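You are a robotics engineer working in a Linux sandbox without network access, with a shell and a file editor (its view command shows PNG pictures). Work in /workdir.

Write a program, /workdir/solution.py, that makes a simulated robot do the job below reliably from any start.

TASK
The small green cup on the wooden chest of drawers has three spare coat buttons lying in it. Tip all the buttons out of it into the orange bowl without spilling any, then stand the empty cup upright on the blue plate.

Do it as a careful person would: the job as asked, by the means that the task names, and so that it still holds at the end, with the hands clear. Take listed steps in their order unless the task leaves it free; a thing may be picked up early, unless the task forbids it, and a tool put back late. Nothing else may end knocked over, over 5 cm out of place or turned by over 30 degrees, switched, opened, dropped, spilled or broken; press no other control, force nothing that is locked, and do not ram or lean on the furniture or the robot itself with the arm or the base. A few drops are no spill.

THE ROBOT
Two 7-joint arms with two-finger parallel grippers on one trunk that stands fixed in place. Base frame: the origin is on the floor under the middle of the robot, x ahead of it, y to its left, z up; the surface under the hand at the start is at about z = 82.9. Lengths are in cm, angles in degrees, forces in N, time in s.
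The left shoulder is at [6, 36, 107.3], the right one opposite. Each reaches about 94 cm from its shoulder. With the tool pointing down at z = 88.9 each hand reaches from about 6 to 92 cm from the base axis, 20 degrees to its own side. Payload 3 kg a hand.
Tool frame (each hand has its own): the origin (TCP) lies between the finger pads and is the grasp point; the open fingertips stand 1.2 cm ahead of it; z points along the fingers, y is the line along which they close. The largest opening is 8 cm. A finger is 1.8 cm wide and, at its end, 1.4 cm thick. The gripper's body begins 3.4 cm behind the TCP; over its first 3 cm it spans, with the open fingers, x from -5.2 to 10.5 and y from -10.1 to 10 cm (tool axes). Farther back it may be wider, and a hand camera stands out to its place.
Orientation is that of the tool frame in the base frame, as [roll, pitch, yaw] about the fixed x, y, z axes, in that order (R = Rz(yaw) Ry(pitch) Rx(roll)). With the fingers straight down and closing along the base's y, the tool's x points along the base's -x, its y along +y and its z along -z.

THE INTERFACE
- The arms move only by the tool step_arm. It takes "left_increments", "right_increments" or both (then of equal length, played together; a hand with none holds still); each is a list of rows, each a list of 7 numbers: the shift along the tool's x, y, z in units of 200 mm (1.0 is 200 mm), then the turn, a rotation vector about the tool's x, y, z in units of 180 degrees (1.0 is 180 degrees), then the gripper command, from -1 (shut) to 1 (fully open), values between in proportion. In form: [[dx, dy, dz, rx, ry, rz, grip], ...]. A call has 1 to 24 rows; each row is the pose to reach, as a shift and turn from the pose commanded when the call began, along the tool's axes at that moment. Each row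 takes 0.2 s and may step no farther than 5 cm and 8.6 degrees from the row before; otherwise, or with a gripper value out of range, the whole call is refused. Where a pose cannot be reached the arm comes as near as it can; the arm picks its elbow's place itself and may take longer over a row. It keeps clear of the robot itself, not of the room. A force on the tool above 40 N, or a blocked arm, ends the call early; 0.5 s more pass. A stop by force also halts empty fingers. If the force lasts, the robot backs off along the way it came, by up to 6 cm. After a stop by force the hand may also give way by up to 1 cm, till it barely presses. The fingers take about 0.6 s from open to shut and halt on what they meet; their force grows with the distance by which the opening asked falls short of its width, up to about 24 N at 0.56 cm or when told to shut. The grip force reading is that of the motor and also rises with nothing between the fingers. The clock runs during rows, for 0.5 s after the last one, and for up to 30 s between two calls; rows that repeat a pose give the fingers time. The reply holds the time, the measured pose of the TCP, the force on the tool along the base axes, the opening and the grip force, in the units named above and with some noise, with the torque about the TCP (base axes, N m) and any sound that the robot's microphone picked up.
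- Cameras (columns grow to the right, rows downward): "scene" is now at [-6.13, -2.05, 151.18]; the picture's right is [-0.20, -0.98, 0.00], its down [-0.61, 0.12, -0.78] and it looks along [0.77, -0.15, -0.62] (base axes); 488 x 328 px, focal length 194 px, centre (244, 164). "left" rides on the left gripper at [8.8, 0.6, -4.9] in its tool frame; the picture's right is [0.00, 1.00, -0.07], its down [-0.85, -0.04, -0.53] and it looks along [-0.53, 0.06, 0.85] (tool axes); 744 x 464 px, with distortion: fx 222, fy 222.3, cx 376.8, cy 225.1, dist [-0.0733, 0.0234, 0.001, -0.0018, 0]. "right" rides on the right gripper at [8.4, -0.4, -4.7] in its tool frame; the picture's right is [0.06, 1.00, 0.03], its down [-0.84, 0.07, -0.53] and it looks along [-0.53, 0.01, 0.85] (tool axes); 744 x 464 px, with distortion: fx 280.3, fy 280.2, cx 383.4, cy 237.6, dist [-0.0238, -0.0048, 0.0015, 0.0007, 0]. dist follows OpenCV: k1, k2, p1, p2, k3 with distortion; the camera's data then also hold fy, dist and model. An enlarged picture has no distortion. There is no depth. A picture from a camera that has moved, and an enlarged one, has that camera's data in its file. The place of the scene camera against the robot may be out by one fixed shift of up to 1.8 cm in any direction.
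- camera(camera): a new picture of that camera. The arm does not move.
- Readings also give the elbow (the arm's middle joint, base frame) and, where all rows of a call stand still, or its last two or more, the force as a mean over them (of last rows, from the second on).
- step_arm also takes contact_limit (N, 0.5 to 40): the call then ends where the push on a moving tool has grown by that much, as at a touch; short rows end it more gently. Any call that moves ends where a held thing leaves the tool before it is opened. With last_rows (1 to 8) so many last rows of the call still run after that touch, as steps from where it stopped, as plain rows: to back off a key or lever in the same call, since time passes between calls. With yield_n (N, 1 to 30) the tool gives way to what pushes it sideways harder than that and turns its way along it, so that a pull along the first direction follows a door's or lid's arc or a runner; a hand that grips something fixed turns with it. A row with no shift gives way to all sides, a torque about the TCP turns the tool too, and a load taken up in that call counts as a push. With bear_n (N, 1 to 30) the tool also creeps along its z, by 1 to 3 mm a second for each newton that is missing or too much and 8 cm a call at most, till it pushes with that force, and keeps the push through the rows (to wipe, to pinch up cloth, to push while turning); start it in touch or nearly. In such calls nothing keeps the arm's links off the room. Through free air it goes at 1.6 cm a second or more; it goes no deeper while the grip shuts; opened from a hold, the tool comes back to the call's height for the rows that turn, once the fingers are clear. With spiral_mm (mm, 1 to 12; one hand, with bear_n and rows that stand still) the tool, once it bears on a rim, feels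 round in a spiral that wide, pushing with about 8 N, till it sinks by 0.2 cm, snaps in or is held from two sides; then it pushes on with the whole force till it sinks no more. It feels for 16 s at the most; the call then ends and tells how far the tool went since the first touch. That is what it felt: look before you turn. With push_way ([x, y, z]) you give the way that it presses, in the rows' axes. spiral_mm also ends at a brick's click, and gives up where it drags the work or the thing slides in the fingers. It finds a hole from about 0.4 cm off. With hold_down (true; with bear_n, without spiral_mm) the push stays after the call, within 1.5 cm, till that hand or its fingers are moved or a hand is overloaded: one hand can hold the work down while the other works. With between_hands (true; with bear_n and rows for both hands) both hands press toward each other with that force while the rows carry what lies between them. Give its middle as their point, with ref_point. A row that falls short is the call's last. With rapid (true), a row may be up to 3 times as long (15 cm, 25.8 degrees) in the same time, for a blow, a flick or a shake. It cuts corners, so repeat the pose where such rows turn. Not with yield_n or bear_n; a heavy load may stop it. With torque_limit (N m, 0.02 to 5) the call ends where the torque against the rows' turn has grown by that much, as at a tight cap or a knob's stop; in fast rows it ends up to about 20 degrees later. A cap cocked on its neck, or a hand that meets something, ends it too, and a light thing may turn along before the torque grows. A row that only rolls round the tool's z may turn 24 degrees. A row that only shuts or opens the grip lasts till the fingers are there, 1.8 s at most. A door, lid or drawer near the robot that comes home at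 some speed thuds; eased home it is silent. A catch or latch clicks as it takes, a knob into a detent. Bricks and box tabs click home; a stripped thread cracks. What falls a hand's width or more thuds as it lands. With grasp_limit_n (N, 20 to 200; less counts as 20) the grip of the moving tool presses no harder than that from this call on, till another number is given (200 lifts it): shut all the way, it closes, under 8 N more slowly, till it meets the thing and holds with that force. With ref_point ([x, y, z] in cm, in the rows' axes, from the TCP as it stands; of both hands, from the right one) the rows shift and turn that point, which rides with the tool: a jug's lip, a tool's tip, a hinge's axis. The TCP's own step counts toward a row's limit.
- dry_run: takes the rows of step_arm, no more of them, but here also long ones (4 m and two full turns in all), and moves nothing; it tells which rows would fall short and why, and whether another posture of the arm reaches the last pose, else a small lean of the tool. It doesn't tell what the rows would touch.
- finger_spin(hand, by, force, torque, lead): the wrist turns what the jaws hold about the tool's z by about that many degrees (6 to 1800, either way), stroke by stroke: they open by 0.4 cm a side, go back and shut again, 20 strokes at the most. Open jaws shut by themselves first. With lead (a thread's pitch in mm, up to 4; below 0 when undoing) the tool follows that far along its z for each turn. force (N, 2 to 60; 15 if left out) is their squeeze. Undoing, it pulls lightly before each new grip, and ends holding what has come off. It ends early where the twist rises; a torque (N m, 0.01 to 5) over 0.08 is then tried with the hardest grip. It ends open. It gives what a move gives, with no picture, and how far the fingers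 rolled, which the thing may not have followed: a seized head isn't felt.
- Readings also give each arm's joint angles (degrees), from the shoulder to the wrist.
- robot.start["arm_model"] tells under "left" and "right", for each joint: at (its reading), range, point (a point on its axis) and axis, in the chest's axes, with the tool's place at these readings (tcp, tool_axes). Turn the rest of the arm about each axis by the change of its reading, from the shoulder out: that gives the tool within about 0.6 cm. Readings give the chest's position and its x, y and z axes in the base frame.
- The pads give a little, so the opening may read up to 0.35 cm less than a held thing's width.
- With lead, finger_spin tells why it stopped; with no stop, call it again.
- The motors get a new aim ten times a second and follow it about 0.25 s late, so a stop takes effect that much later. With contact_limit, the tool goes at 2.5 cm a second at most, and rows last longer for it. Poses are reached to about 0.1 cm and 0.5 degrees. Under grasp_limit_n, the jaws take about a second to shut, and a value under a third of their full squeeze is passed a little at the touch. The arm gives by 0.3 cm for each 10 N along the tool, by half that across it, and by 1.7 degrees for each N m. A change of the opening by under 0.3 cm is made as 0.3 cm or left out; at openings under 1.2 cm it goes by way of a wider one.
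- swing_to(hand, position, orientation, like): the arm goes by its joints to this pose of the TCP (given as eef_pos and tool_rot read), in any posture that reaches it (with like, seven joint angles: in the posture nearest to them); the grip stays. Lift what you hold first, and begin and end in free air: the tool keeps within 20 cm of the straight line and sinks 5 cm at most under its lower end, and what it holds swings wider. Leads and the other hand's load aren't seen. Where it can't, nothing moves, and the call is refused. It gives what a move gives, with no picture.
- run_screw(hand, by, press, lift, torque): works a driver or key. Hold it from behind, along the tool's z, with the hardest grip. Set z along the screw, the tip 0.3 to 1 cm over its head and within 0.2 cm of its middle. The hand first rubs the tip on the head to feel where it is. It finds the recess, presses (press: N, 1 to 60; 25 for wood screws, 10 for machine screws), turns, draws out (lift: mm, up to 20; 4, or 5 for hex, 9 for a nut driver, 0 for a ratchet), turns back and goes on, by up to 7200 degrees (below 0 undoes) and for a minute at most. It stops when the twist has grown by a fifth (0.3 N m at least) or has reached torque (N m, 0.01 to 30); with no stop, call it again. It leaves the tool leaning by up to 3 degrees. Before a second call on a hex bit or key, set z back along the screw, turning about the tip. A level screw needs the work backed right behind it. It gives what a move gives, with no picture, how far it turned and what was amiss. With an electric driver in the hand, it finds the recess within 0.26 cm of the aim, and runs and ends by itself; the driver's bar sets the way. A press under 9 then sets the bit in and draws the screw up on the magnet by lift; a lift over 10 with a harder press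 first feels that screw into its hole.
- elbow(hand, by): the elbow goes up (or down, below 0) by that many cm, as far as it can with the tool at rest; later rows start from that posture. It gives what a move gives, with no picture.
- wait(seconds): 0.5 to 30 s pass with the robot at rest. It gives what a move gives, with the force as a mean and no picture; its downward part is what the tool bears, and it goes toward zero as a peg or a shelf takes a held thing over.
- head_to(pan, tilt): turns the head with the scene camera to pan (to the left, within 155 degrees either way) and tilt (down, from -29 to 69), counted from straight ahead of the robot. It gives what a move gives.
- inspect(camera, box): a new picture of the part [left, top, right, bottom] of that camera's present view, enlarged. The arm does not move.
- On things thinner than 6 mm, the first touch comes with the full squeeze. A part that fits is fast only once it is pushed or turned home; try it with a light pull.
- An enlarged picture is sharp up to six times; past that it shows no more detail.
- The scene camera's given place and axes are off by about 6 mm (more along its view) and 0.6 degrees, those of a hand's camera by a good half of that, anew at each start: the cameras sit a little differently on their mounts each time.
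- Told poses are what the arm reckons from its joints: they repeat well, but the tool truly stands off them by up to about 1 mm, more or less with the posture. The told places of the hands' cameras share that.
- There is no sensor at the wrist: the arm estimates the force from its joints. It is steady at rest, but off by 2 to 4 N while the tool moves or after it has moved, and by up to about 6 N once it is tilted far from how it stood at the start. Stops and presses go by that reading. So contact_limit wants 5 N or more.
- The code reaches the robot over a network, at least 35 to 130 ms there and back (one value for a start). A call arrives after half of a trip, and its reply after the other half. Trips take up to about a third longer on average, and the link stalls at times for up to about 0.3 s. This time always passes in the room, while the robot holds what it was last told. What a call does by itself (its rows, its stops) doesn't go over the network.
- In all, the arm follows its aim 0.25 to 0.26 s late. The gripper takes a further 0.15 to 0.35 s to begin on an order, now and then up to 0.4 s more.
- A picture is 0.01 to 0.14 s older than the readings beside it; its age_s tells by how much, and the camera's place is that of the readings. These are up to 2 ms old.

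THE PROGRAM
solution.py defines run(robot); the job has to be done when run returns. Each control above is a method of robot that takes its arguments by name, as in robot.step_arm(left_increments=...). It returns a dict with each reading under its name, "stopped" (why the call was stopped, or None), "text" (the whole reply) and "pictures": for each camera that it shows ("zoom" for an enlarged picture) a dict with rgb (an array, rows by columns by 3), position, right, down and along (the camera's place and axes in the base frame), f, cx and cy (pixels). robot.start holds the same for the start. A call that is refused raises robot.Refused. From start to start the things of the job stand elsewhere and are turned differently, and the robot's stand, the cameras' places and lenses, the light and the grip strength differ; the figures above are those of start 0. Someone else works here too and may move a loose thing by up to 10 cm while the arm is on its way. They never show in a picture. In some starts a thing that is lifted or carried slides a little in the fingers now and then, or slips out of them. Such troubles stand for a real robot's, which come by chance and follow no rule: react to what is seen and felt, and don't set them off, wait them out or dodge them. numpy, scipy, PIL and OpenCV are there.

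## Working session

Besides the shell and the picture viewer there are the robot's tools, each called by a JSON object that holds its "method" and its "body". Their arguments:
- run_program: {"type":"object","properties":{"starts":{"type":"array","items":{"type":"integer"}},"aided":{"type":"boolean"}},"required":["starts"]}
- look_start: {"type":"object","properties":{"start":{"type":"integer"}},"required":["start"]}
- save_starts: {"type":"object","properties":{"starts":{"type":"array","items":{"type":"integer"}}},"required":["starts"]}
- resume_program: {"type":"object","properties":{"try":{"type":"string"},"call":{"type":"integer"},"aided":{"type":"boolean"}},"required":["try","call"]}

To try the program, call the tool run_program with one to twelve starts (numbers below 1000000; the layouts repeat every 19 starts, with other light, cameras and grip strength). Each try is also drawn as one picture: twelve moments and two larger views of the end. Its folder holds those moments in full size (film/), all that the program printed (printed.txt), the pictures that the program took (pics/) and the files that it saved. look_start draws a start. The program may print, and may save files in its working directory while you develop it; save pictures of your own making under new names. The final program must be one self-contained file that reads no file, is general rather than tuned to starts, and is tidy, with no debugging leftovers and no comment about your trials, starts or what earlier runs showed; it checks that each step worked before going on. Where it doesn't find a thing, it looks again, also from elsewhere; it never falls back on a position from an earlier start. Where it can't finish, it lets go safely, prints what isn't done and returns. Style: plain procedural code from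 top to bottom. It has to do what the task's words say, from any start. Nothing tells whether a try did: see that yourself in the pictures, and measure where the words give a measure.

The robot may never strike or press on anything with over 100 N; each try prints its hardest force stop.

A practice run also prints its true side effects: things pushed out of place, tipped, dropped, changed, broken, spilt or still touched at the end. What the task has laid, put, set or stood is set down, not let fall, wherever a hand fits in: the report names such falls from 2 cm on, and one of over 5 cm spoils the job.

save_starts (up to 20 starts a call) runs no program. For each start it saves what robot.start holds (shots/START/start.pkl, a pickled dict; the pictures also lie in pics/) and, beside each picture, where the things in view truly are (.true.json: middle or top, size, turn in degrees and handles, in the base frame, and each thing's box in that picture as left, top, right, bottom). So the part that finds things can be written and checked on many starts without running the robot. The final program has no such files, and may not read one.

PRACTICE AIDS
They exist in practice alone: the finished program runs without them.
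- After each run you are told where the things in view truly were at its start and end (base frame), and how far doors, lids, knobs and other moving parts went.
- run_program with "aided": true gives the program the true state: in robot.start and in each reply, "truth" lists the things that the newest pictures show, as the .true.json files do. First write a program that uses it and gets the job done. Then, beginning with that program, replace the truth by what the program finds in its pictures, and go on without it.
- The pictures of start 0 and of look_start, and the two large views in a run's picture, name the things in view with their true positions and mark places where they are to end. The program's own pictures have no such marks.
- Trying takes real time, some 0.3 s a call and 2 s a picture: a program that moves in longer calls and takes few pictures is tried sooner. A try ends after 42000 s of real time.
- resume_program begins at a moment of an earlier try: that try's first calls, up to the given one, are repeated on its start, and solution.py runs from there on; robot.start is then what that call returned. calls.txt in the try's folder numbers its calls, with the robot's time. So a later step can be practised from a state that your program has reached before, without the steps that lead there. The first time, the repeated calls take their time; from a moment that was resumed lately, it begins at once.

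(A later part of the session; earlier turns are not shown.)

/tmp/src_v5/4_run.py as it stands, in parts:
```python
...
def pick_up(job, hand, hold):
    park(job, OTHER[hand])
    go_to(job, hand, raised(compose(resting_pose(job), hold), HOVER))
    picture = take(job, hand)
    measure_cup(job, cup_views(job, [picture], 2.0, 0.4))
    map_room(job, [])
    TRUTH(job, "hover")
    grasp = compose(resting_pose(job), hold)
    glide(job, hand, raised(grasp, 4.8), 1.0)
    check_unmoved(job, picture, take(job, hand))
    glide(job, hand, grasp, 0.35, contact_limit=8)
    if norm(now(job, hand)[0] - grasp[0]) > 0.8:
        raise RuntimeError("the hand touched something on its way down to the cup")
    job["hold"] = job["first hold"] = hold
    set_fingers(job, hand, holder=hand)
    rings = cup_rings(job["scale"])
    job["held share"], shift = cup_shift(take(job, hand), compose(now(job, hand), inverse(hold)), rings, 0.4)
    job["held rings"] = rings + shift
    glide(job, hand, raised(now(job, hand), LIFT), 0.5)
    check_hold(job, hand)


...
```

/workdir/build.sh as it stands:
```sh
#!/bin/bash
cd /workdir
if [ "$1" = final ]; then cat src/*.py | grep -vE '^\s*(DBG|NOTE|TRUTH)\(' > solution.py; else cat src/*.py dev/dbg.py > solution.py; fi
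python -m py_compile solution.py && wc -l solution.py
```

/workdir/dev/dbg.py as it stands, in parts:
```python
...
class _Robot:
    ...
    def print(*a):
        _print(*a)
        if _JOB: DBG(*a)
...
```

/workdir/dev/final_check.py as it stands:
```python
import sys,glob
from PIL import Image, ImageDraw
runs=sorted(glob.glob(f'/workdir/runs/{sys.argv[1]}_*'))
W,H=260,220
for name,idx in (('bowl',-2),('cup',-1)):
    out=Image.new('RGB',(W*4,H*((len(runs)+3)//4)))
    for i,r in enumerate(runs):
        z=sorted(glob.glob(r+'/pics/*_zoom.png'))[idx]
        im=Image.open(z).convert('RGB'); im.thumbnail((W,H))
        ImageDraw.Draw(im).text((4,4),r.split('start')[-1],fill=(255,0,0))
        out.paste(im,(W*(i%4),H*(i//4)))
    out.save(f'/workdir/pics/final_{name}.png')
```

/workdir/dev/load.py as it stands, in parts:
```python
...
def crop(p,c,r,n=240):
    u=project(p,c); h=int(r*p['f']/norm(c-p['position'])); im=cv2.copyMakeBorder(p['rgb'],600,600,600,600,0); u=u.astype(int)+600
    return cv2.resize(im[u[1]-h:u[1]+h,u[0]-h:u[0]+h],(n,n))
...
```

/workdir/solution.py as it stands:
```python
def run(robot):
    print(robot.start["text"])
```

View /workdir/pics/a.png

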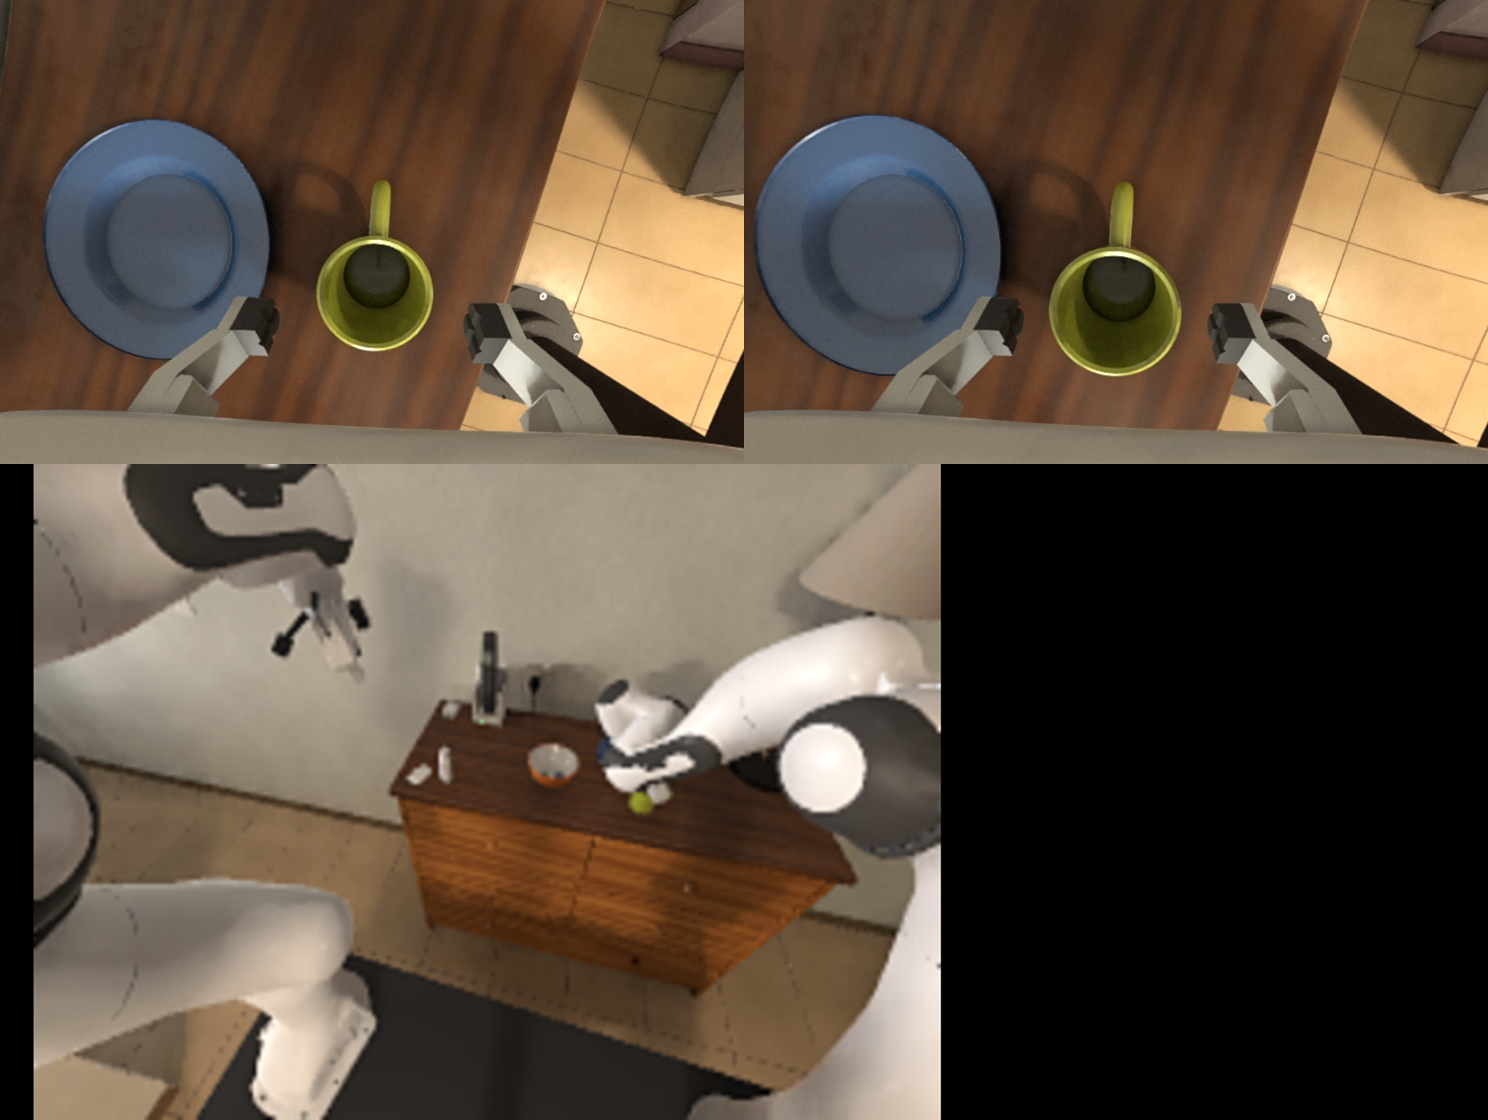

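{"method": "resume_program", "body": {"try": "047_start10007", "call": 59}}

```text
start 10007: the program ran to its end; ended at 78 s after 0 calls; force stops 0; side effects: hall cup is still touched; picture: runs/049_start10007/film.png
truly, at the start (base frame, cm): cup middle [81.0, 31.7, 85.5], turned -34.0 degrees; muesli bowl middle [70.7, 3.3, 85.3], turned 138.0 degrees; side plate middle [84.2, -18.2, 83.4], turned -154.0 degrees; hand cream bottle middle [62.6, 31.9, 87.0], turned 132.0 degrees
truly, at the end (base frame, cm): cup middle [67.4, -23.1, 85.5], turned -75.0 degrees; muesli bowl middle [70.7, 3.3, 85.3], turned 138.0 degrees; side plate middle [84.2, -18.2, 83.4], turned -154.0 degrees; top right pine drawer middle [70.9, -37.5, 64.5], slid to 0.0 (shut 0.0, open 31.4); top left pine drawer middle [69.2, 16.5, 64.5], slid to 0.0 (shut 0.0, open 31.4)
truly, parts that move: top left pine drawer slides from 0 (shut) to 314 (open) mm: 0 at the start, 0 to 0 on the way, 0 at the end; top right pine drawer slides from 0 (shut) to 314 (open) mm: 0 at the start, 0 to 0 on the way, 0 at the end
time: 78.4
left_eef_pos: [66.84, -21.18, 88.07]
left_tool_rot: [-179.5, 43.1, 90.4]
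left_wrist_force: [-0.7, 1.2, -1.3]
left_ft_torque: [0.11, 0.24, -0.03]
left_width: 6.33
left_grasp_force: 42.0
left_joint angles: [37.0, 57.0, 3.9, 67.0, 51.5, 38.7, -87.9]
left_elbow: [30.42, 16.9, 117.61]
right_eef_pos: [46.01, -39.98, 122.5]
right_tool_rot: [-180.0, 15.1, -133.8]
right_wrist_force: [-0.8, 0.7, 1.8]
right_ft_torque: [0.0, -0.09, 0.22]
right_width: 8.01
right_grasp_force: 0.0
right_joint angles: [-11.4, -33.8, 0.0, 131.3, 13.2, 74.8, -60.3]
right_elbow: [-4.49, -33.91, 138.1]
left joints allow a turn about the tool's z of: [160.0, -210.0]
chest position: [0.0, -0.0, 107.31]
chest axes: [[1.0, 0.0, 0.0], [0.0, 1.0, 0.0], [0.0, 0.0, 1.0]]
head pan, tilt: [15.0, 44.6]
stopped in row 15 (left hand): the force on the tool changed by as much as was asked; the commanded pose now lies on the row's line, as far along as the tool got
```

{"method": "resume_program", "body": {"try": "047_start10007", "call": 92}}

```text
start 10007: the program ran to its end; ended at 128 s after 0 calls; force stops 1, the hardest at 40 N; side effects: hall cup is still touched; picture: runs/050_start10007/film.png
truly, at the start (base frame, cm): cup middle [81.0, 31.7, 85.5], turned -34.0 degrees; muesli bowl middle [70.7, 3.3, 85.3], turned 138.0 degrees; side plate middle [84.2, -18.2, 83.4], turned -154.0 degrees; hand cream bottle middle [62.6, 31.9, 87.0], turned 132.0 degrees
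truly, at the end (base frame, cm): cup middle [85.7, -19.3, 86.0], turned -47.0 degrees; muesli bowl middle [70.7, 3.3, 85.3], turned 138.0 degrees; coat button middle [71.1, 0.8, 83.1], turned -136.0 degrees; side plate middle [84.2, -18.2, 83.4], turned -154.0 degrees; top right pine drawer middle [70.9, -37.5, 64.5], slid to 0.0 (shut 0.0, open 31.4); phone charger plug middle [101.2, 14.0, 92.8], turned -88.0 degrees; phone charger cord middle [98.7, 16.3, 84.4]; hand cream bottle middle [62.6, 31.9, 87.0], turned 132.0 degrees; earphone case middle [60.9, 39.5, 83.2], turned 160.0 degrees; hall table lamp middle [89.6, -55.9, 114.8], turned 154.0 degrees; top left pine drawer middle [69.2, 16.5, 64.5], slid to 0.0 (shut 0.0, open 31.4)
truly, parts that move: top right pine drawer slides from 0 (shut) to 314 (open) mm: 0 at the start, 0 to 0 on the way, 0 at the end; top left pine drawer slides from 0 (shut) to 314 (open) mm: 0 at the start, 0 to 0 on the way, 0 at the end
time: 128.0
left_eef_pos: [46.0, 39.97, 121.8]
left_tool_rot: [-179.8, 14.9, 123.6]
left_wrist_force: [-0.9, 1.2, -2.0]
left_ft_torque: [-0.09, 0.01, -0.18]
left_width: 8.01
left_grasp_force: 0.0
left_joint angles: [-10.3, -32.3, -1.4, 130.5, 13.5, 76.6, -70.5]
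left_elbow: [-3.78, 34.4, 138.41]
right_eef_pos: [84.37, -17.91, 87.18]
right_tool_rot: [179.8, -35.1, -44.7]
right_wrist_force: [-0.5, -0.6, 1.6]
right_ft_torque: [0.16, 0.15, 0.03]
right_width: 6.19
right_grasp_force: 42.1
right_joint angles: [17.7, 54.5, -0.3, 69.7, -43.7, 47.2, -89.5]
right_elbow: [35.11, -26.71, 118.9]
right joints allow a turn about the tool's z of: [240.0, -120.0]
chest position: [0.0, -0.0, 107.31]
chest axes: [[1.0, 0.0, 0.0], [0.0, 1.0, 0.0], [0.0, 0.0, 1.0]]
head pan, tilt: [15.0, 44.6]
stops so far: 1, the hardest at 40 N
stopped in row 12 (right hand): the force on the tool changed by as much as was asked; the commanded pose now lies on the row's line, as far along as the tool got
```

{"method": "resume_program", "body": {"try": "047_start10007", "call": 91}}

```text
start 10007: the program ran to its end; ended at 125 s after 0 calls; force stops 1, the hardest at 40 N; side effects: hall cup is still touched; picture: runs/051_start10007/film.png
truly, at the start (base frame, cm): cup middle [81.0, 31.7, 85.5], turned -34.0 degrees; muesli bowl middle [70.7, 3.3, 85.3], turned 138.0 degrees; side plate middle [84.2, -18.2, 83.4], turned -154.0 degrees; hand cream bottle middle [62.6, 31.9, 87.0], turned 132.0 degrees
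truly, at the end (base frame, cm): cup middle [85.6, -19.3, 87.8], turned -47.0 degrees; muesli bowl middle [70.7, 3.3, 85.3], turned 138.0 degrees; coat button middle [71.1, 0.8, 83.1], turned -136.0 degrees; side plate middle [84.2, -18.2, 83.4], turned -154.0 degrees; top right pine drawer middle [70.9, -37.5, 64.5], slid to 0.0 (shut 0.0, open 31.4); phone charger plug middle [101.2, 14.0, 92.8], turned -88.0 degrees; phone charger cord middle [98.7, 16.3, 84.4]; hand cream bottle middle [62.6, 31.9, 87.0], turned 132.0 degrees; earphone case middle [60.9, 39.5, 83.2], turned 160.0 degrees; hall table lamp middle [89.6, -55.9, 114.8], turned 154.0 degrees; top left pine drawer middle [69.2, 16.5, 64.5], slid to 0.0 (shut 0.0, open 31.4)
truly, parts that move: top right pine drawer slides from 0 (shut) to 314 (open) mm: 0 at the start, 0 to 0 on the way, 0 at the end; top left pine drawer slides from 0 (shut) to 314 (open) mm: 0 at the start, 0 to 0 on the way, 0 at the end
time: 124.9
left_eef_pos: [46.0, 39.98, 121.8]
left_tool_rot: [-179.8, 14.9, 123.6]
left_wrist_force: [-0.5, 1.0, -1.8]
left_ft_torque: [-0.09, 0.04, -0.13]
left_width: 8.01
left_grasp_force: 0.0
left_joint angles: [-10.3, -32.3, -1.4, 130.5, 13.5, 76.6, -70.5]
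left_elbow: [-3.78, 34.4, 138.41]
right_eef_pos: [84.3, -17.88, 88.95]
right_tool_rot: [179.7, -35.0, -44.6]
right_wrist_force: [0.3, 0.5, -0.8]
right_ft_torque: [0.02, 0.27, 0.01]
right_width: 6.19
right_grasp_force: 42.1
right_joint angles: [17.6, 52.7, 0.1, 70.3, -43.3, 48.3, -90.4]
right_elbow: [34.71, -26.91, 119.9]
right joints allow a turn about the tool's z of: [240.0, -120.0]
chest position: [0.0, -0.0, 107.31]
chest axes: [[1.0, 0.0, 0.0], [0.0, 1.0, 0.0], [0.0, 0.0, 1.0]]
head pan, tilt: [15.0, 44.6]
stops so far: 1, the hardest at 40 N
```

{"method": "resume_program", "body": {"try": "047_start10007", "call": 80}}

```text
start 10007: the program ran to its end; ended at 115 s after 0 calls; force stops 1, the hardest at 40 N; side effects: none; picture: runs/052_start10007/film.png
truly, at the start (base frame, cm): cup middle [81.0, 31.7, 85.5], turned -34.0 degrees; muesli bowl middle [70.7, 3.3, 85.3], turned 138.0 degrees; side plate middle [84.2, -18.2, 83.4], turned -154.0 degrees; hand cream bottle middle [62.6, 31.9, 87.0], turned 132.0 degrees
truly, at the end (base frame, cm): cup middle [67.4, -23.1, 85.5], turned -75.0 degrees; muesli bowl middle [70.7, 3.3, 85.3], turned 138.0 degrees; coat button middle [71.1, 0.8, 83.1], turned -136.0 degrees; side plate middle [84.2, -18.2, 83.4], turned -154.0 degrees; top right pine drawer middle [70.9, -37.5, 64.5], slid to 0.0 (shut 0.0, open 31.4); hand cream bottle middle [62.6, 31.9, 87.0], turned 132.0 degrees; earphone case middle [60.9, 39.5, 83.2], turned 160.0 degrees; top left pine drawer middle [69.2, 16.5, 64.5], slid to 0.0 (shut 0.0, open 31.4)
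truly, parts that move: top right pine drawer slides from 0 (shut) to 314 (open) mm: 0 at the start, 0 to 0 on the way, 0 at the end; top left pine drawer slides from 0 (shut) to 314 (open) mm: 0 at the start, 0 to 0 on the way, 0 at the end
time: 114.8
left_eef_pos: [46.0, 39.98, 121.81]
left_tool_rot: [-179.8, 14.9, 123.6]
left_wrist_force: [-0.8, 0.5, -1.7]
left_ft_torque: [-0.1, -0.05, 0.0]
left_width: 8.01
left_grasp_force: 0.0
left_joint angles: [-10.3, -32.3, -1.4, 130.5, 13.5, 76.6, -70.5]
left_elbow: [-3.78, 34.4, 138.41]
right_eef_pos: [66.79, -21.23, 86.7]
right_tool_rot: [179.9, -35.0, -71.8]
right_wrist_force: [1.1, -0.5, 3.0]
right_ft_torque: [0.21, 0.21, 0.08]
right_width: 8.01
right_grasp_force: 0.0
right_joint angles: [21.9, 31.7, -0.9, 107.0, -45.0, 53.3, -55.6]
right_elbow: [27.91, -27.31, 129.9]
right joints allow a turn about the tool's z of: [230.0, -160.0]
chest position: [0.0, -0.0, 107.31]
chest axes: [[1.0, 0.0, 0.0], [0.0, 1.0, 0.0], [0.0, 0.0, 1.0]]
head pan, tilt: [15.0, 44.6]
stops so far: 1, the hardest at 40 N
stopped in row 14 (right hand): the force on the tool passed its limit at 40 N (the readings are from after the stop); the commanded pose is now the measured one
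```

```bash
cd /workdir && cp /tmp/solution_v5.py solution.py && ls runs | sed 's/_.*//' | sort -u | tr '\n' ' '; ls runs/046*/ | head -20; grep -n "TRUTH(" src/*.py; sed -n 38,70p dev/dbg.py
```

```text
002 003 004 005 006 007 008 009 010 011 012 013 014 015 016 017 018 019 020 021 022 027 028 029 030 031 032 033 034 035 036 037 038 039 040 041 042 043 044 045 046 047 048 049 050 051 052 runs/046_start8009/:
calls.txt
film
film.png
log.txt
pics
pics.pkl
printed.txt
solution.py

runs/046_start8023/:
calls.txt
film
film.png
log.txt
pics
pics.pkl
printed.txt
solution.py

src/4_run.py:192:    TRUTH(job, "survey")
src/4_run.py:234:    TRUTH(job, "held")
src/4_run.py:251:    TRUTH(job, "hover")
            for t in r.get('truth') or []: _T[t['name']]=t
            p=dict(list(r['pictures'].values())[0]); p['rgb']=cv2.imencode('.png',p['rgb'])[1]
            _PICS.append(dict(kind=k,camera=kw['camera'],stack=names,pic=p,truth=r.get('truth'),readings={a:b for a,b in job['readings'].items() if a not in('pictures','truth','arm_model')},job=__import__('copy').deepcopy({a:b for a,b in job.items() if a in('cup','bowl','plate','top','handle','scale','hold','holder','poured','scene error')})))
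            DBG('      pic',len(_PICS)-1,k,kw['camera'],[n for n in names[1:] if n[0]!='<'][:2])
            return r
        return f
if 'run' in globals():
    _run=run; _print=print
    def print(*a):
        _print(*a)
        if _JOB: DBG(*a)
    def run(robot):
        _JOB['on']=1
        for c in('left','right','scene'):
            if c not in robot.start['pictures']: robot.start['pictures'][c]=robot.camera(camera=c)['pictures'][c]
        try: _run(_Robot(robot))
        finally:
            open('log.txt','w').write('\n'.join(_LOG)+'\n'); _p.dump(dict(start=robot.start,pics=_PICS),open('pics.pkl','wb'))
```

```bash
cd /workdir && cat > dev/zerr.py <<'EOF'
import glob,re,numpy as np
out={'hover':[], 'survey':[]}
for f in sorted(glob.glob('/workdir/runs/0[2-9]*/log.txt')):
    for l in open(f):
        m=re.match(r'\s*err (hover|survey) cup \[(.*?)\] (\S+) (\S+)',l)
        if m:
            v=np.array(m[2].split(),float)
            if np.linalg.norm(v[:2])<1: out[m[1]].append((v[2],float(m[4]),f.split('/')[-2]))
for k,v in out.items():
    z=np.array([a[0] for a in v]); print(k,len(z),'mean',z.mean().round(2),'sd',z.std().round(2),np.percentile(z,[0,1,5,25,50,75,95,99,100]).round(2))
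    print(sorted(v)[:8])
EOF
python dev/zerr.py; grep -l "passed its limit" runs/*/log.txt; grep -B1 -A0 "as much as was asked" runs/0[3-4]*/log.txt | grep " w 8.0" | grep "as much" | cut -c1-200 | head -20
```

```text
hover 147 mean 0.19 sd 0.31 [-1.2  -0.92 -0.28  0.03  0.19  0.37  0.64  0.82  0.99]
[(np.float64(-1.2), 0.95, '027_start6045'), (np.float64(-1.08), 0.96, '027_start6045'), (np.float64(-0.73), 0.96, '027_start6045'), (np.float64(-0.46), 1.02, '020_start27'), (np.float64(-0.4), 1.02, '036_start6017'), (np.float64(-0.34), 1.01, '028_start6058'), (np.float64(-0.32), 1.02, '043_start8009'), (np.float64(-0.3), 1.01, '020_start303')]
survey 222 mean 0.41 sd 0.53 [-1.29 -0.98 -0.42  0.07  0.47  0.76  1.05  1.9   2.96]
[(np.float64(-1.29), 0.97, '027_start6045'), (np.float64(-1.0), 0.96, '027_start6045'), (np.float64(-0.99), 0.96, '027_start6045'), (np.float64(-0.96), 0.97, '027_start6045'), (np.float64(-0.87), 0.97, '027_start6025'), (np.float64(-0.84), 0.97, '027_start5000'), (np.float64(-0.62), 1.01, '028_start6025'), (np.float64(-0.52), 0.97, '027_start6045')]
runs/016_start303/log.txt
runs/027_start6045/log.txt
```

```bash
cd /workdir && cat > solution.py <<'EOF'
import numpy as np
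from scipy.spatial.transform import Rotation
def run(robot):
    r=robot.start
    def go(r,z,step,**kw):
        R=Rotation.from_euler('xyz',r['right_tool_rot'],degrees=True).as_matrix()
        d=z-r['right_eef_pos'][2]; n=int(np.clip(abs(d)/step,3,23))+1
        rows=[list(R.T@np.array([0,0,d*(k+1)/n])/20)+[0,0,0,1] for k in range(n)]
        r=robot.step_arm(right_increments=rows,**kw)
        print(z,step,kw,r['right_eef_pos'],r['right_wrist_force'],[l[:90] for l in r['text'].splitlines() if l.startswith('stop')])
        return r
    r=robot.wait(seconds=0.5)
    for z,step,lim in ((86.5,0.2,8),(86.0,0.2,8),(86.0,0.2,6),(86.0,0.28,8),(86.0,0.35,8)):
        r=go(r,z,step,contact_limit=lim)
        r=go(r,90.6,1.0)
EOF
```

```text
(no output)
```

{"method": "resume_program", "body": {"try": "047_start10007", "call": 78}}

```text
start 10007: the program ran to its end; ended at 142 s after 11 calls; force stops 0; side effects: none; picture: runs/053_start10007/film.png
truly, at the start (base frame, cm): cup middle [81.0, 31.7, 85.5], turned -34.0 degrees; muesli bowl middle [70.7, 3.3, 85.3], turned 138.0 degrees; side plate middle [84.2, -18.2, 83.4], turned -154.0 degrees; hand cream bottle middle [62.6, 31.9, 87.0], turned 132.0 degrees
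truly, at the end (base frame, cm): cup middle [67.4, -23.1, 85.5], turned -75.0 degrees; muesli bowl middle [70.7, 3.3, 85.3], turned 138.0 degrees; coat button middle [71.1, 0.8, 83.1], turned -136.0 degrees; side plate middle [84.2, -18.2, 83.4], turned -154.0 degrees; top right pine drawer middle [70.9, -37.5, 64.5], slid to 0.0 (shut 0.0, open 31.4); hand cream bottle middle [62.6, 31.9, 87.0], turned 132.0 degrees; earphone case middle [60.9, 39.5, 83.2], turned 160.0 degrees; hall table lamp middle [89.6, -55.9, 114.8], turned 154.0 degrees
truly, parts that move: top right pine drawer slides from 0 (shut) to 314 (open) mm: 0 at the start, 0 to 0 on the way, 0 at the end; top left pine drawer slides from 0 (shut) to 314 (open) mm: 0 at the start, 0 to 0 on the way, 0 at the end
86.5 0.2 {'contact_limit': 8} [66.85, -21.33, 86.73] [-0.5, 0.6, 6.3] []
90.6 1.0 {} [66.79, -21.37, 90.37] [0.6, 0.8, 0.0] []
86.0 0.2 {'contact_limit': 8} [66.8, -21.33, 86.72] [1.0, -0.3, 3.1] ['stopped in row 21 (right hand): the force on the tool changed by as much as was asked; the']
90.6 1.0 {} [66.8, -21.39, 90.54] [0.6, -0.1, 0.2] []
86.0 0.2 {'contact_limit': 6} [66.8, -21.35, 86.71] [-0.5, 0.9, 4.0] ['stopped in row 22 (right hand): the force on the tool changed by as much as was asked; the']
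90.6 1.0 {} [66.81, -21.36, 90.6] [0.2, -1.3, 0.5] []
86.0 0.28 {'contact_limit': 8} [66.84, -21.34, 86.73] [0.4, 1.7, 2.5] ['stopped in row 17 (right hand): the force on the tool changed by as much as was asked; the']
90.6 1.0 {} [66.79, -21.36, 90.6] [1.3, -1.7, 0.2] []
86.0 0.35 {'contact_limit': 8} [66.85, -21.35, 86.71] [0.8, 0.0, 2.1] ['stopped in row 14 (right hand): the force on the tool changed by as much as was asked; the']
90.6 1.0 {} [66.84, -21.4, 90.55] [0.9, 0.1, -0.6] []
```

```bash
cd /workdir && sed -i 's/glide(job, hand, grasp, 0.35, contact_limit=8)/glide(job, hand, grasp, 0.2, contact_limit=8)/' src/4_run.py && ./build.sh final && diff solution.py /tmp/solution_v5.py; cp solution.py /tmp/solution_v6.py; rm -rf /tmp/src_v6; cp -r src /tmp/src_v6; md5sum solution.py
```

```text
1263 solution.py
1098c1098
<     glide(job, hand, grasp, 0.2, contact_limit=8)
---
>     glide(job, hand, grasp, 0.35, contact_limit=8)
f42123105e96dd7bb88efa1e9483139b  solution.py
```

{"method": "run_program", "body": {"starts": [10010,10011,10012,10013,10014,10015,10016,10017,10018,10019]}}

```text
start 10010: the program ran to its end; ended at 178 s after 113 calls; force stops 0; side effects: none; picture: runs/054_start10010/film.png
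truly, at the start (base frame, cm): cup middle [85.9, 36.0, 85.2], turned 117.0 degrees; muesli bowl middle [78.1, 11.1, 85.0], turned -131.0 degrees; side plate middle [87.0, -24.6, 83.1], turned -21.0 degrees; earphone case middle [71.3, 42.4, 85.4], turned 110.0 degrees; hand cream bottle middle [74.5, 27.4, 86.9], turned 140.0 degrees
truly, at the end (base frame, cm): cup middle [87.2, -25.2, 85.7], turned -73.0 degrees; muesli bowl middle [78.1, 11.1, 85.0], turned -131.0 degrees; coat button middle [77.3, 8.8, 82.8], turned 64.0 degrees; coat button middle [80.4, 10.3, 82.8], turned 152.0 degrees; coat button middle [76.2, 11.0, 82.8], turned 44.0 degrees; side plate middle [87.0, -24.6, 83.1], turned -21.0 degrees; earphone case middle [71.3, 42.4, 85.4], turned 110.0 degrees
truly, parts that move: top left pine drawer slides from 0 (shut) to 314 (open) mm: 45 at the start, 45 to 45 on the way, 45 at the end; top right pine drawer slides from 0 (shut) to 314 (open) mm: 38.2 at the start, 38.2 to 38.2 on the way, 38.2 at the end
Done: all 3 buttons lie in the bowl.
Done: the cup stands upright on the plate.

start 10011: the program ran to its end; ended at 189 s after 131 calls; force stops 0; side effects: none; picture: runs/054_start10011/film.png
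truly, at the start (base frame, cm): cup middle [72.6, 30.3, 85.1], turned 168.0 degrees; muesli bowl middle [72.5, 7.3, 84.9], turned 62.0 degrees; side plate middle [72.9, -15.9, 82.9], turned -147.0 degrees
truly, at the end (base frame, cm): cup middle [71.0, -15.1, 85.6], turned 167.0 degrees; muesli bowl middle [72.5, 7.3, 84.9], turned 62.0 degrees; coat button middle [70.8, 9.1, 82.7], turned -128.0 degrees; coat button middle [70.2, 6.5, 82.7], turned 53.0 degrees; coat button middle [71.5, 5.0, 82.9], turned -98.0 degrees; side plate middle [72.9, -15.9, 82.9], turned -147.0 degrees; earphone case middle [63.0, 44.7, 82.8], turned -148.0 degrees
truly, parts that move: top left pine drawer slides from 0 (shut) to 314 (open) mm: 0 at the start, 0 to 0 on the way, 0 at the end; top right pine drawer slides from 0 (shut) to 314 (open) mm: 0 at the start, 0 to 0 on the way, 0 at the end
Trouble: the cup is not between the fingers
Done: all 3 buttons lie in the bowl.
Done: the cup stands upright on the plate.

start 10012: the program ran to its end; ended at 128 s after 96 calls; force stops 0; side effects: none; picture: runs/054_start10012/film.png
truly, at the start (base frame, cm): cup middle [75.0, 19.6, 86.0], turned 103.0 degrees; muesli bowl middle [84.2, 3.1, 85.8], turned -160.0 degrees; side plate middle [77.4, -22.8, 83.9], turned 107.0 degrees; hand cream bottle middle [66.2, 30.0, 87.9], turned 161.0 degrees; earphone case middle [60.8, 36.2, 84.8], turned 180.0 degrees; hall table lamp middle [79.0, -51.7, 115.3], turned -158.0 degrees
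truly, at the end (base frame, cm): cup middle [76.4, -21.3, 86.5], turned 74.0 degrees; muesli bowl middle [84.2, 3.1, 85.8], turned -160.0 degrees; coat button middle [82.3, 2.4, 83.6], turned -170.0 degrees; coat button middle [83.3, 5.0, 83.6], turned 148.0 degrees; coat button middle [82.0, 4.5, 84.0], turned 131.0 degrees; side plate middle [77.4, -22.8, 83.9], turned 107.0 degrees; hall table lamp middle [79.0, -51.7, 115.3], turned -158.0 degrees; earphone case middle [60.8, 36.2, 84.8], turned 180.0 degrees; hand cream bottle middle [66.2, 30.0, 87.9], turned 161.0 degrees
truly, parts that move: top left pine drawer slides from 0 (shut) to 314 (open) mm: 0 at the start, 0 to 0 on the way, 0 at the end; top right pine drawer slides from 0 (shut) to 314 (open) mm: 41 at the start, 41 to 41 on the way, 41 at the end
Done: all 3 buttons lie in the bowl.
Done: the cup stands upright on the plate.

start 10013: the program ran to its end; ended at 129 s after 90 calls; force stops 0; side effects: none; picture: runs/054_start10013/film.png
truly, at the start (base frame, cm): cup middle [75.7, 4.4, 86.2], turned -82.0 degrees; muesli bowl middle [88.8, -8.9, 86.0], turned -175.0 degrees; side plate middle [65.9, -26.2, 84.0], turned -33.0 degrees; hall table lamp middle [85.2, -55.0, 115.4], turned -149.0 degrees
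truly, at the end (base frame, cm): cup middle [66.1, -24.3, 86.7], turned 120.0 degrees; muesli bowl middle [88.8, -8.9, 86.0], turned -175.0 degrees; side plate middle [65.9, -26.2, 84.0], turned -33.0 degrees; earphone case middle [66.1, 30.8, 84.0], turned 153.0 degrees; hall table lamp middle [85.2, -55.0, 115.4], turned -149.0 degrees
truly, parts that move: top left pine drawer slides from 0 (shut) to 314 (open) mm: 0 at the start, 0 to 0 on the way, 0 at the end; top right pine drawer slides from 0 (shut) to 314 (open) mm: 0 at the start, 0 to 0 on the way, 0 at the end
Done: all 3 buttons lie in the bowl.
Done: the cup stands upright on the plate.

start 10014: the program ran to its end; ended at 200 s after 141 calls; force stops 0; side effects: none; picture: runs/054_start10014/film.png
truly, at the start (base frame, cm): cup middle [65.6, 16.3, 86.7], turned -23.0 degrees; muesli bowl middle [65.1, -1.2, 86.5], turned 5.0 degrees; coat button middle [63.9, 17.0, 85.3], turned -43.0 degrees; side plate middle [86.7, -25.1, 84.6], turned -102.0 degrees; hand cream bottle middle [72.0, 31.3, 88.7], turned 162.0 degrees
truly, at the end (base frame, cm): cup middle [88.1, -26.6, 87.2], turned -57.0 degrees; muesli bowl middle [65.1, -1.2, 86.5], turned 5.0 degrees; coat button middle [65.7, 1.0, 84.3], turned 112.0 degrees; coat button middle [62.9, 0.0, 84.8], turned -42.0 degrees; side plate middle [86.7, -25.1, 84.6], turned -102.0 degrees; earphone case middle [62.2, 35.5, 84.5], turned 180.0 degrees
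truly, parts that move: top left pine drawer slides from 0 (shut) to 314 (open) mm: 0 at the start, 0 to 0 on the way, 0 at the end; top right pine drawer slides from 0 (shut) to 314 (open) mm: 0 at the start, 0 to 0 on the way, 0 at the end
Not sure: the cup was tipped out, but only 2 of 3 buttons can be told apart in the bowl.
Done: the cup stands upright on the plate.

start 10015: the program ran to its end; ended at 115 s after 88 calls; force stops 0; side effects: none; picture: runs/054_start10015/film.png
truly, at the start (base frame, cm): cup middle [71.9, -29.1, 85.2], turned 140.0 degrees; muesli bowl middle [73.8, -53.2, 85.0], turned -46.0 degrees; side plate middle [53.0, -67.0, 83.1], turned -107.0 degrees; hand cream bottle middle [78.3, -20.4, 86.8], turned 144.0 degrees
truly, at the end (base frame, cm): cup middle [52.1, -65.6, 85.7], turned 89.0 degrees; muesli bowl middle [73.8, -53.2, 85.0], turned -46.0 degrees; coat button middle [75.1, -51.4, 82.8], turned -95.0 degrees; coat button middle [72.6, -55.4, 82.8], turned 78.0 degrees; coat button middle [72.6, -51.2, 82.8], turned 90.0 degrees; side plate middle [53.0, -67.0, 83.1], turned -107.0 degrees
truly, parts that move: top left pine drawer slides from 0 (shut) to 314 (open) mm: 0 at the start, 0 to 0 on the way, 0 at the end; top right pine drawer slides from 0 (shut) to 314 (open) mm: 0 at the start, 0 to 0 on the way, 0 at the end
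Done: all 3 buttons lie in the bowl.
Done: the cup stands upright on the plate.

start 10016: the program ran to its end; ended at 160 s after 108 calls; force stops 0; side effects: none; picture: runs/054_start10016/film.png
truly, at the start (base frame, cm): cup middle [82.3, 13.4, 84.8], turned 86.0 degrees; muesli bowl middle [80.7, -1.6, 84.6], turned -98.0 degrees; side plate middle [86.2, -23.1, 82.7], turned -15.0 degrees; earphone case middle [66.0, 36.1, 82.5], turned 175.0 degrees; hand cream bottle middle [74.6, 34.4, 86.2], turned -160.0 degrees
truly, at the end (base frame, cm): cup middle [87.7, -23.0, 85.3], turned -39.0 degrees; muesli bowl middle [80.7, -1.6, 84.6], turned -98.0 degrees; side plate middle [86.2, -23.1, 82.7], turned -15.0 degrees; earphone case middle [66.0, 36.1, 82.5], turned 175.0 degrees
truly, parts that move: top left pine drawer slides from 0 (shut) to 314 (open) mm: 0 at the start, 0 to 0 on the way, 0 at the end; top right pine drawer slides from 0 (shut) to 314 (open) mm: 47.6 at the start, 47.6 to 47.6 on the way, 47.6 at the end
Done: all 3 buttons lie in the bowl.
Done: the cup stands upright on the plate.

start 10017: the program ran to its end; ended at 164 s after 114 calls; force stops 0; side effects: none; picture: runs/054_start10017/film.png
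truly, at the start (base frame, cm): cup middle [82.3, 12.2, 85.8], turned 69.0 degrees; muesli bowl middle [67.5, 3.5, 85.6], turned 89.0 degrees; coat button middle [81.6, 10.5, 84.3], turned 49.0 degrees; side plate middle [78.6, -28.1, 83.6], turned -56.0 degrees; earphone case middle [70.7, 34.3, 86.2], turned 41.0 degrees; hand cream bottle middle [78.8, 30.3, 87.4], turned 148.0 degrees
truly, at the end (base frame, cm): cup middle [77.5, -26.8, 86.3], turned 137.0 degrees; muesli bowl middle [67.5, 3.5, 85.6], turned 89.0 degrees; coat button middle [65.9, 5.2, 83.3], turned 7.0 degrees; coat button middle [65.7, 2.5, 83.3], turned -22.0 degrees; coat button middle [67.9, 1.2, 83.3], turned -4.0 degrees; side plate middle [78.6, -28.1, 83.6], turned -56.0 degrees; earphone case middle [70.7, 34.3, 86.2], turned 41.0 degrees
truly, parts that move: top left pine drawer slides from 0 (shut) to 314 (open) mm: 0 at the start, 0 to 0 on the way, 0 at the end; top right pine drawer slides from 0 (shut) to 314 (open) mm: 0 at the start, 0 to 0 on the way, 0 at the end
Done: all 3 buttons lie in the bowl.
Done: the cup stands upright on the plate.

start 10018: the program ran to its end; ended at 114 s after 79 calls; force stops 0; side effects: none; picture: runs/054_start10018/film.png
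truly, at the start (base frame, cm): cup middle [68.3, 13.2, 85.3], turned -3.0 degrees; muesli bowl middle [54.2, -5.1, 85.1], turned 130.0 degrees; coat button middle [66.4, 13.3, 83.9], turned -23.0 degrees; side plate middle [87.2, -12.0, 83.1], turned -126.0 degrees; cordless phone middle [65.7, 25.7, 95.7], turned -46.0 degrees; phone charger middle [66.3, 26.2, 90.0], turned -46.0 degrees; hand cream bottle middle [42.9, 7.8, 86.7], turned -126.0 degrees; travel adapter middle [56.6, 34.2, 83.1], turned -173.0 degrees; earphone case middle [33.2, 13.6, 83.0], turned 164.0 degrees
truly, at the end (base frame, cm): cup middle [87.4, -14.4, 85.8], turned -75.0 degrees; muesli bowl middle [54.2, -5.1, 85.1], turned 130.0 degrees; coat button middle [56.5, -5.1, 82.9], turned 45.0 degrees; coat button middle [55.2, -3.0, 82.9], turned -120.0 degrees; coat button middle [52.0, -5.1, 82.9], turned 56.0 degrees; side plate middle [87.2, -12.0, 83.1], turned -126.0 degrees; cordless phone middle [65.7, 25.7, 95.7], turned -46.0 degrees; earphone case middle [33.2, 13.6, 83.0], turned 164.0 degrees; hand cream bottle middle [42.9, 7.8, 86.7], turned -126.0 degrees; travel adapter middle [56.6, 34.2, 83.1], turned -173.0 degrees
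truly, parts that move: top left pine drawer slides from 0 (shut) to 314 (open) mm: 44.2 at the start, 44.2 to 44.2 on the way, 44.2 at the end; top right pine drawer slides from 0 (shut) to 314 (open) mm: 0 at the start, 0 to 0 on the way, 0 at the end
Done: all 3 buttons lie in the bowl.
Done: the cup stands upright on the plate.

start 10019: the program ran to its end; ended at 128 s after 104 calls; force stops 0; side effects: none; picture: runs/054_start10019/film.png
truly, at the start (base frame, cm): cup middle [81.6, 7.0, 86.4], turned 22.0 degrees; muesli bowl middle [62.4, -23.1, 86.2], turned 170.0 degrees; coat button middle [79.8, 6.3, 84.9], turned 2.0 degrees; side plate middle [86.7, -30.0, 84.2], turned -51.0 degrees; hall table lamp middle [83.5, -64.5, 115.6], turned 178.0 degrees
truly, at the end (base frame, cm): cup middle [88.3, -30.7, 86.9], turned -4.0 degrees; muesli bowl middle [62.4, -23.1, 86.2], turned 170.0 degrees; coat button middle [61.8, -20.8, 83.9], turned 0.0 degrees; coat button middle [61.9, -24.4, 83.9], turned 178.0 degrees; coat button middle [62.5, -20.9, 84.4], turned 43.0 degrees; side plate middle [86.7, -30.0, 84.2], turned -51.0 degrees
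truly, parts that move: top left pine drawer slides from 0 (shut) to 314 (open) mm: 0 at the start, 0 to 0 on the way, 0 at the end; top right pine drawer slides from 0 (shut) to 314 (open) mm: 0 at the start, 0 to 0 on the way, 0 at the end
Done: all 3 buttons lie in the bowl.
Done: the cup stands upright on the plate.
```

```bash
cd /workdir && python dev/final_check.py 054; python - <<'EOF'
from PIL import Image, ImageDraw
import glob
fs=sorted(glob.glob('/workdir/runs/054_start10014/pics/*zoom.png')); print(fs)
W=Image.new('RGB',(4*372,2*300))
for i,f in enumerate(fs[:8]):
    im=Image.open(f).convert('RGB'); w,h=im.size; s=min(w,h); im=im.crop(((w-s*1.24)//2,0,(w+s*1.24)//2,h)).resize((372,300)); ImageDraw.Draw(im).text((3,3),f[-12:],fill='red'); W.paste(im,(i%4*372,i//4*300))
W.save('/workdir/pics/a.png')
EOF
```

```text
['/workdir/runs/054_start10014/pics/016_zoom.png', '/workdir/runs/054_start10014/pics/055_zoom.png', '/workdir/runs/054_start10014/pics/105_zoom.png', '/workdir/runs/054_start10014/pics/139_zoom.png', '/workdir/runs/054_start10014/pics/160_zoom.png', '/workdir/runs/054_start10014/pics/163_zoom.png']
```

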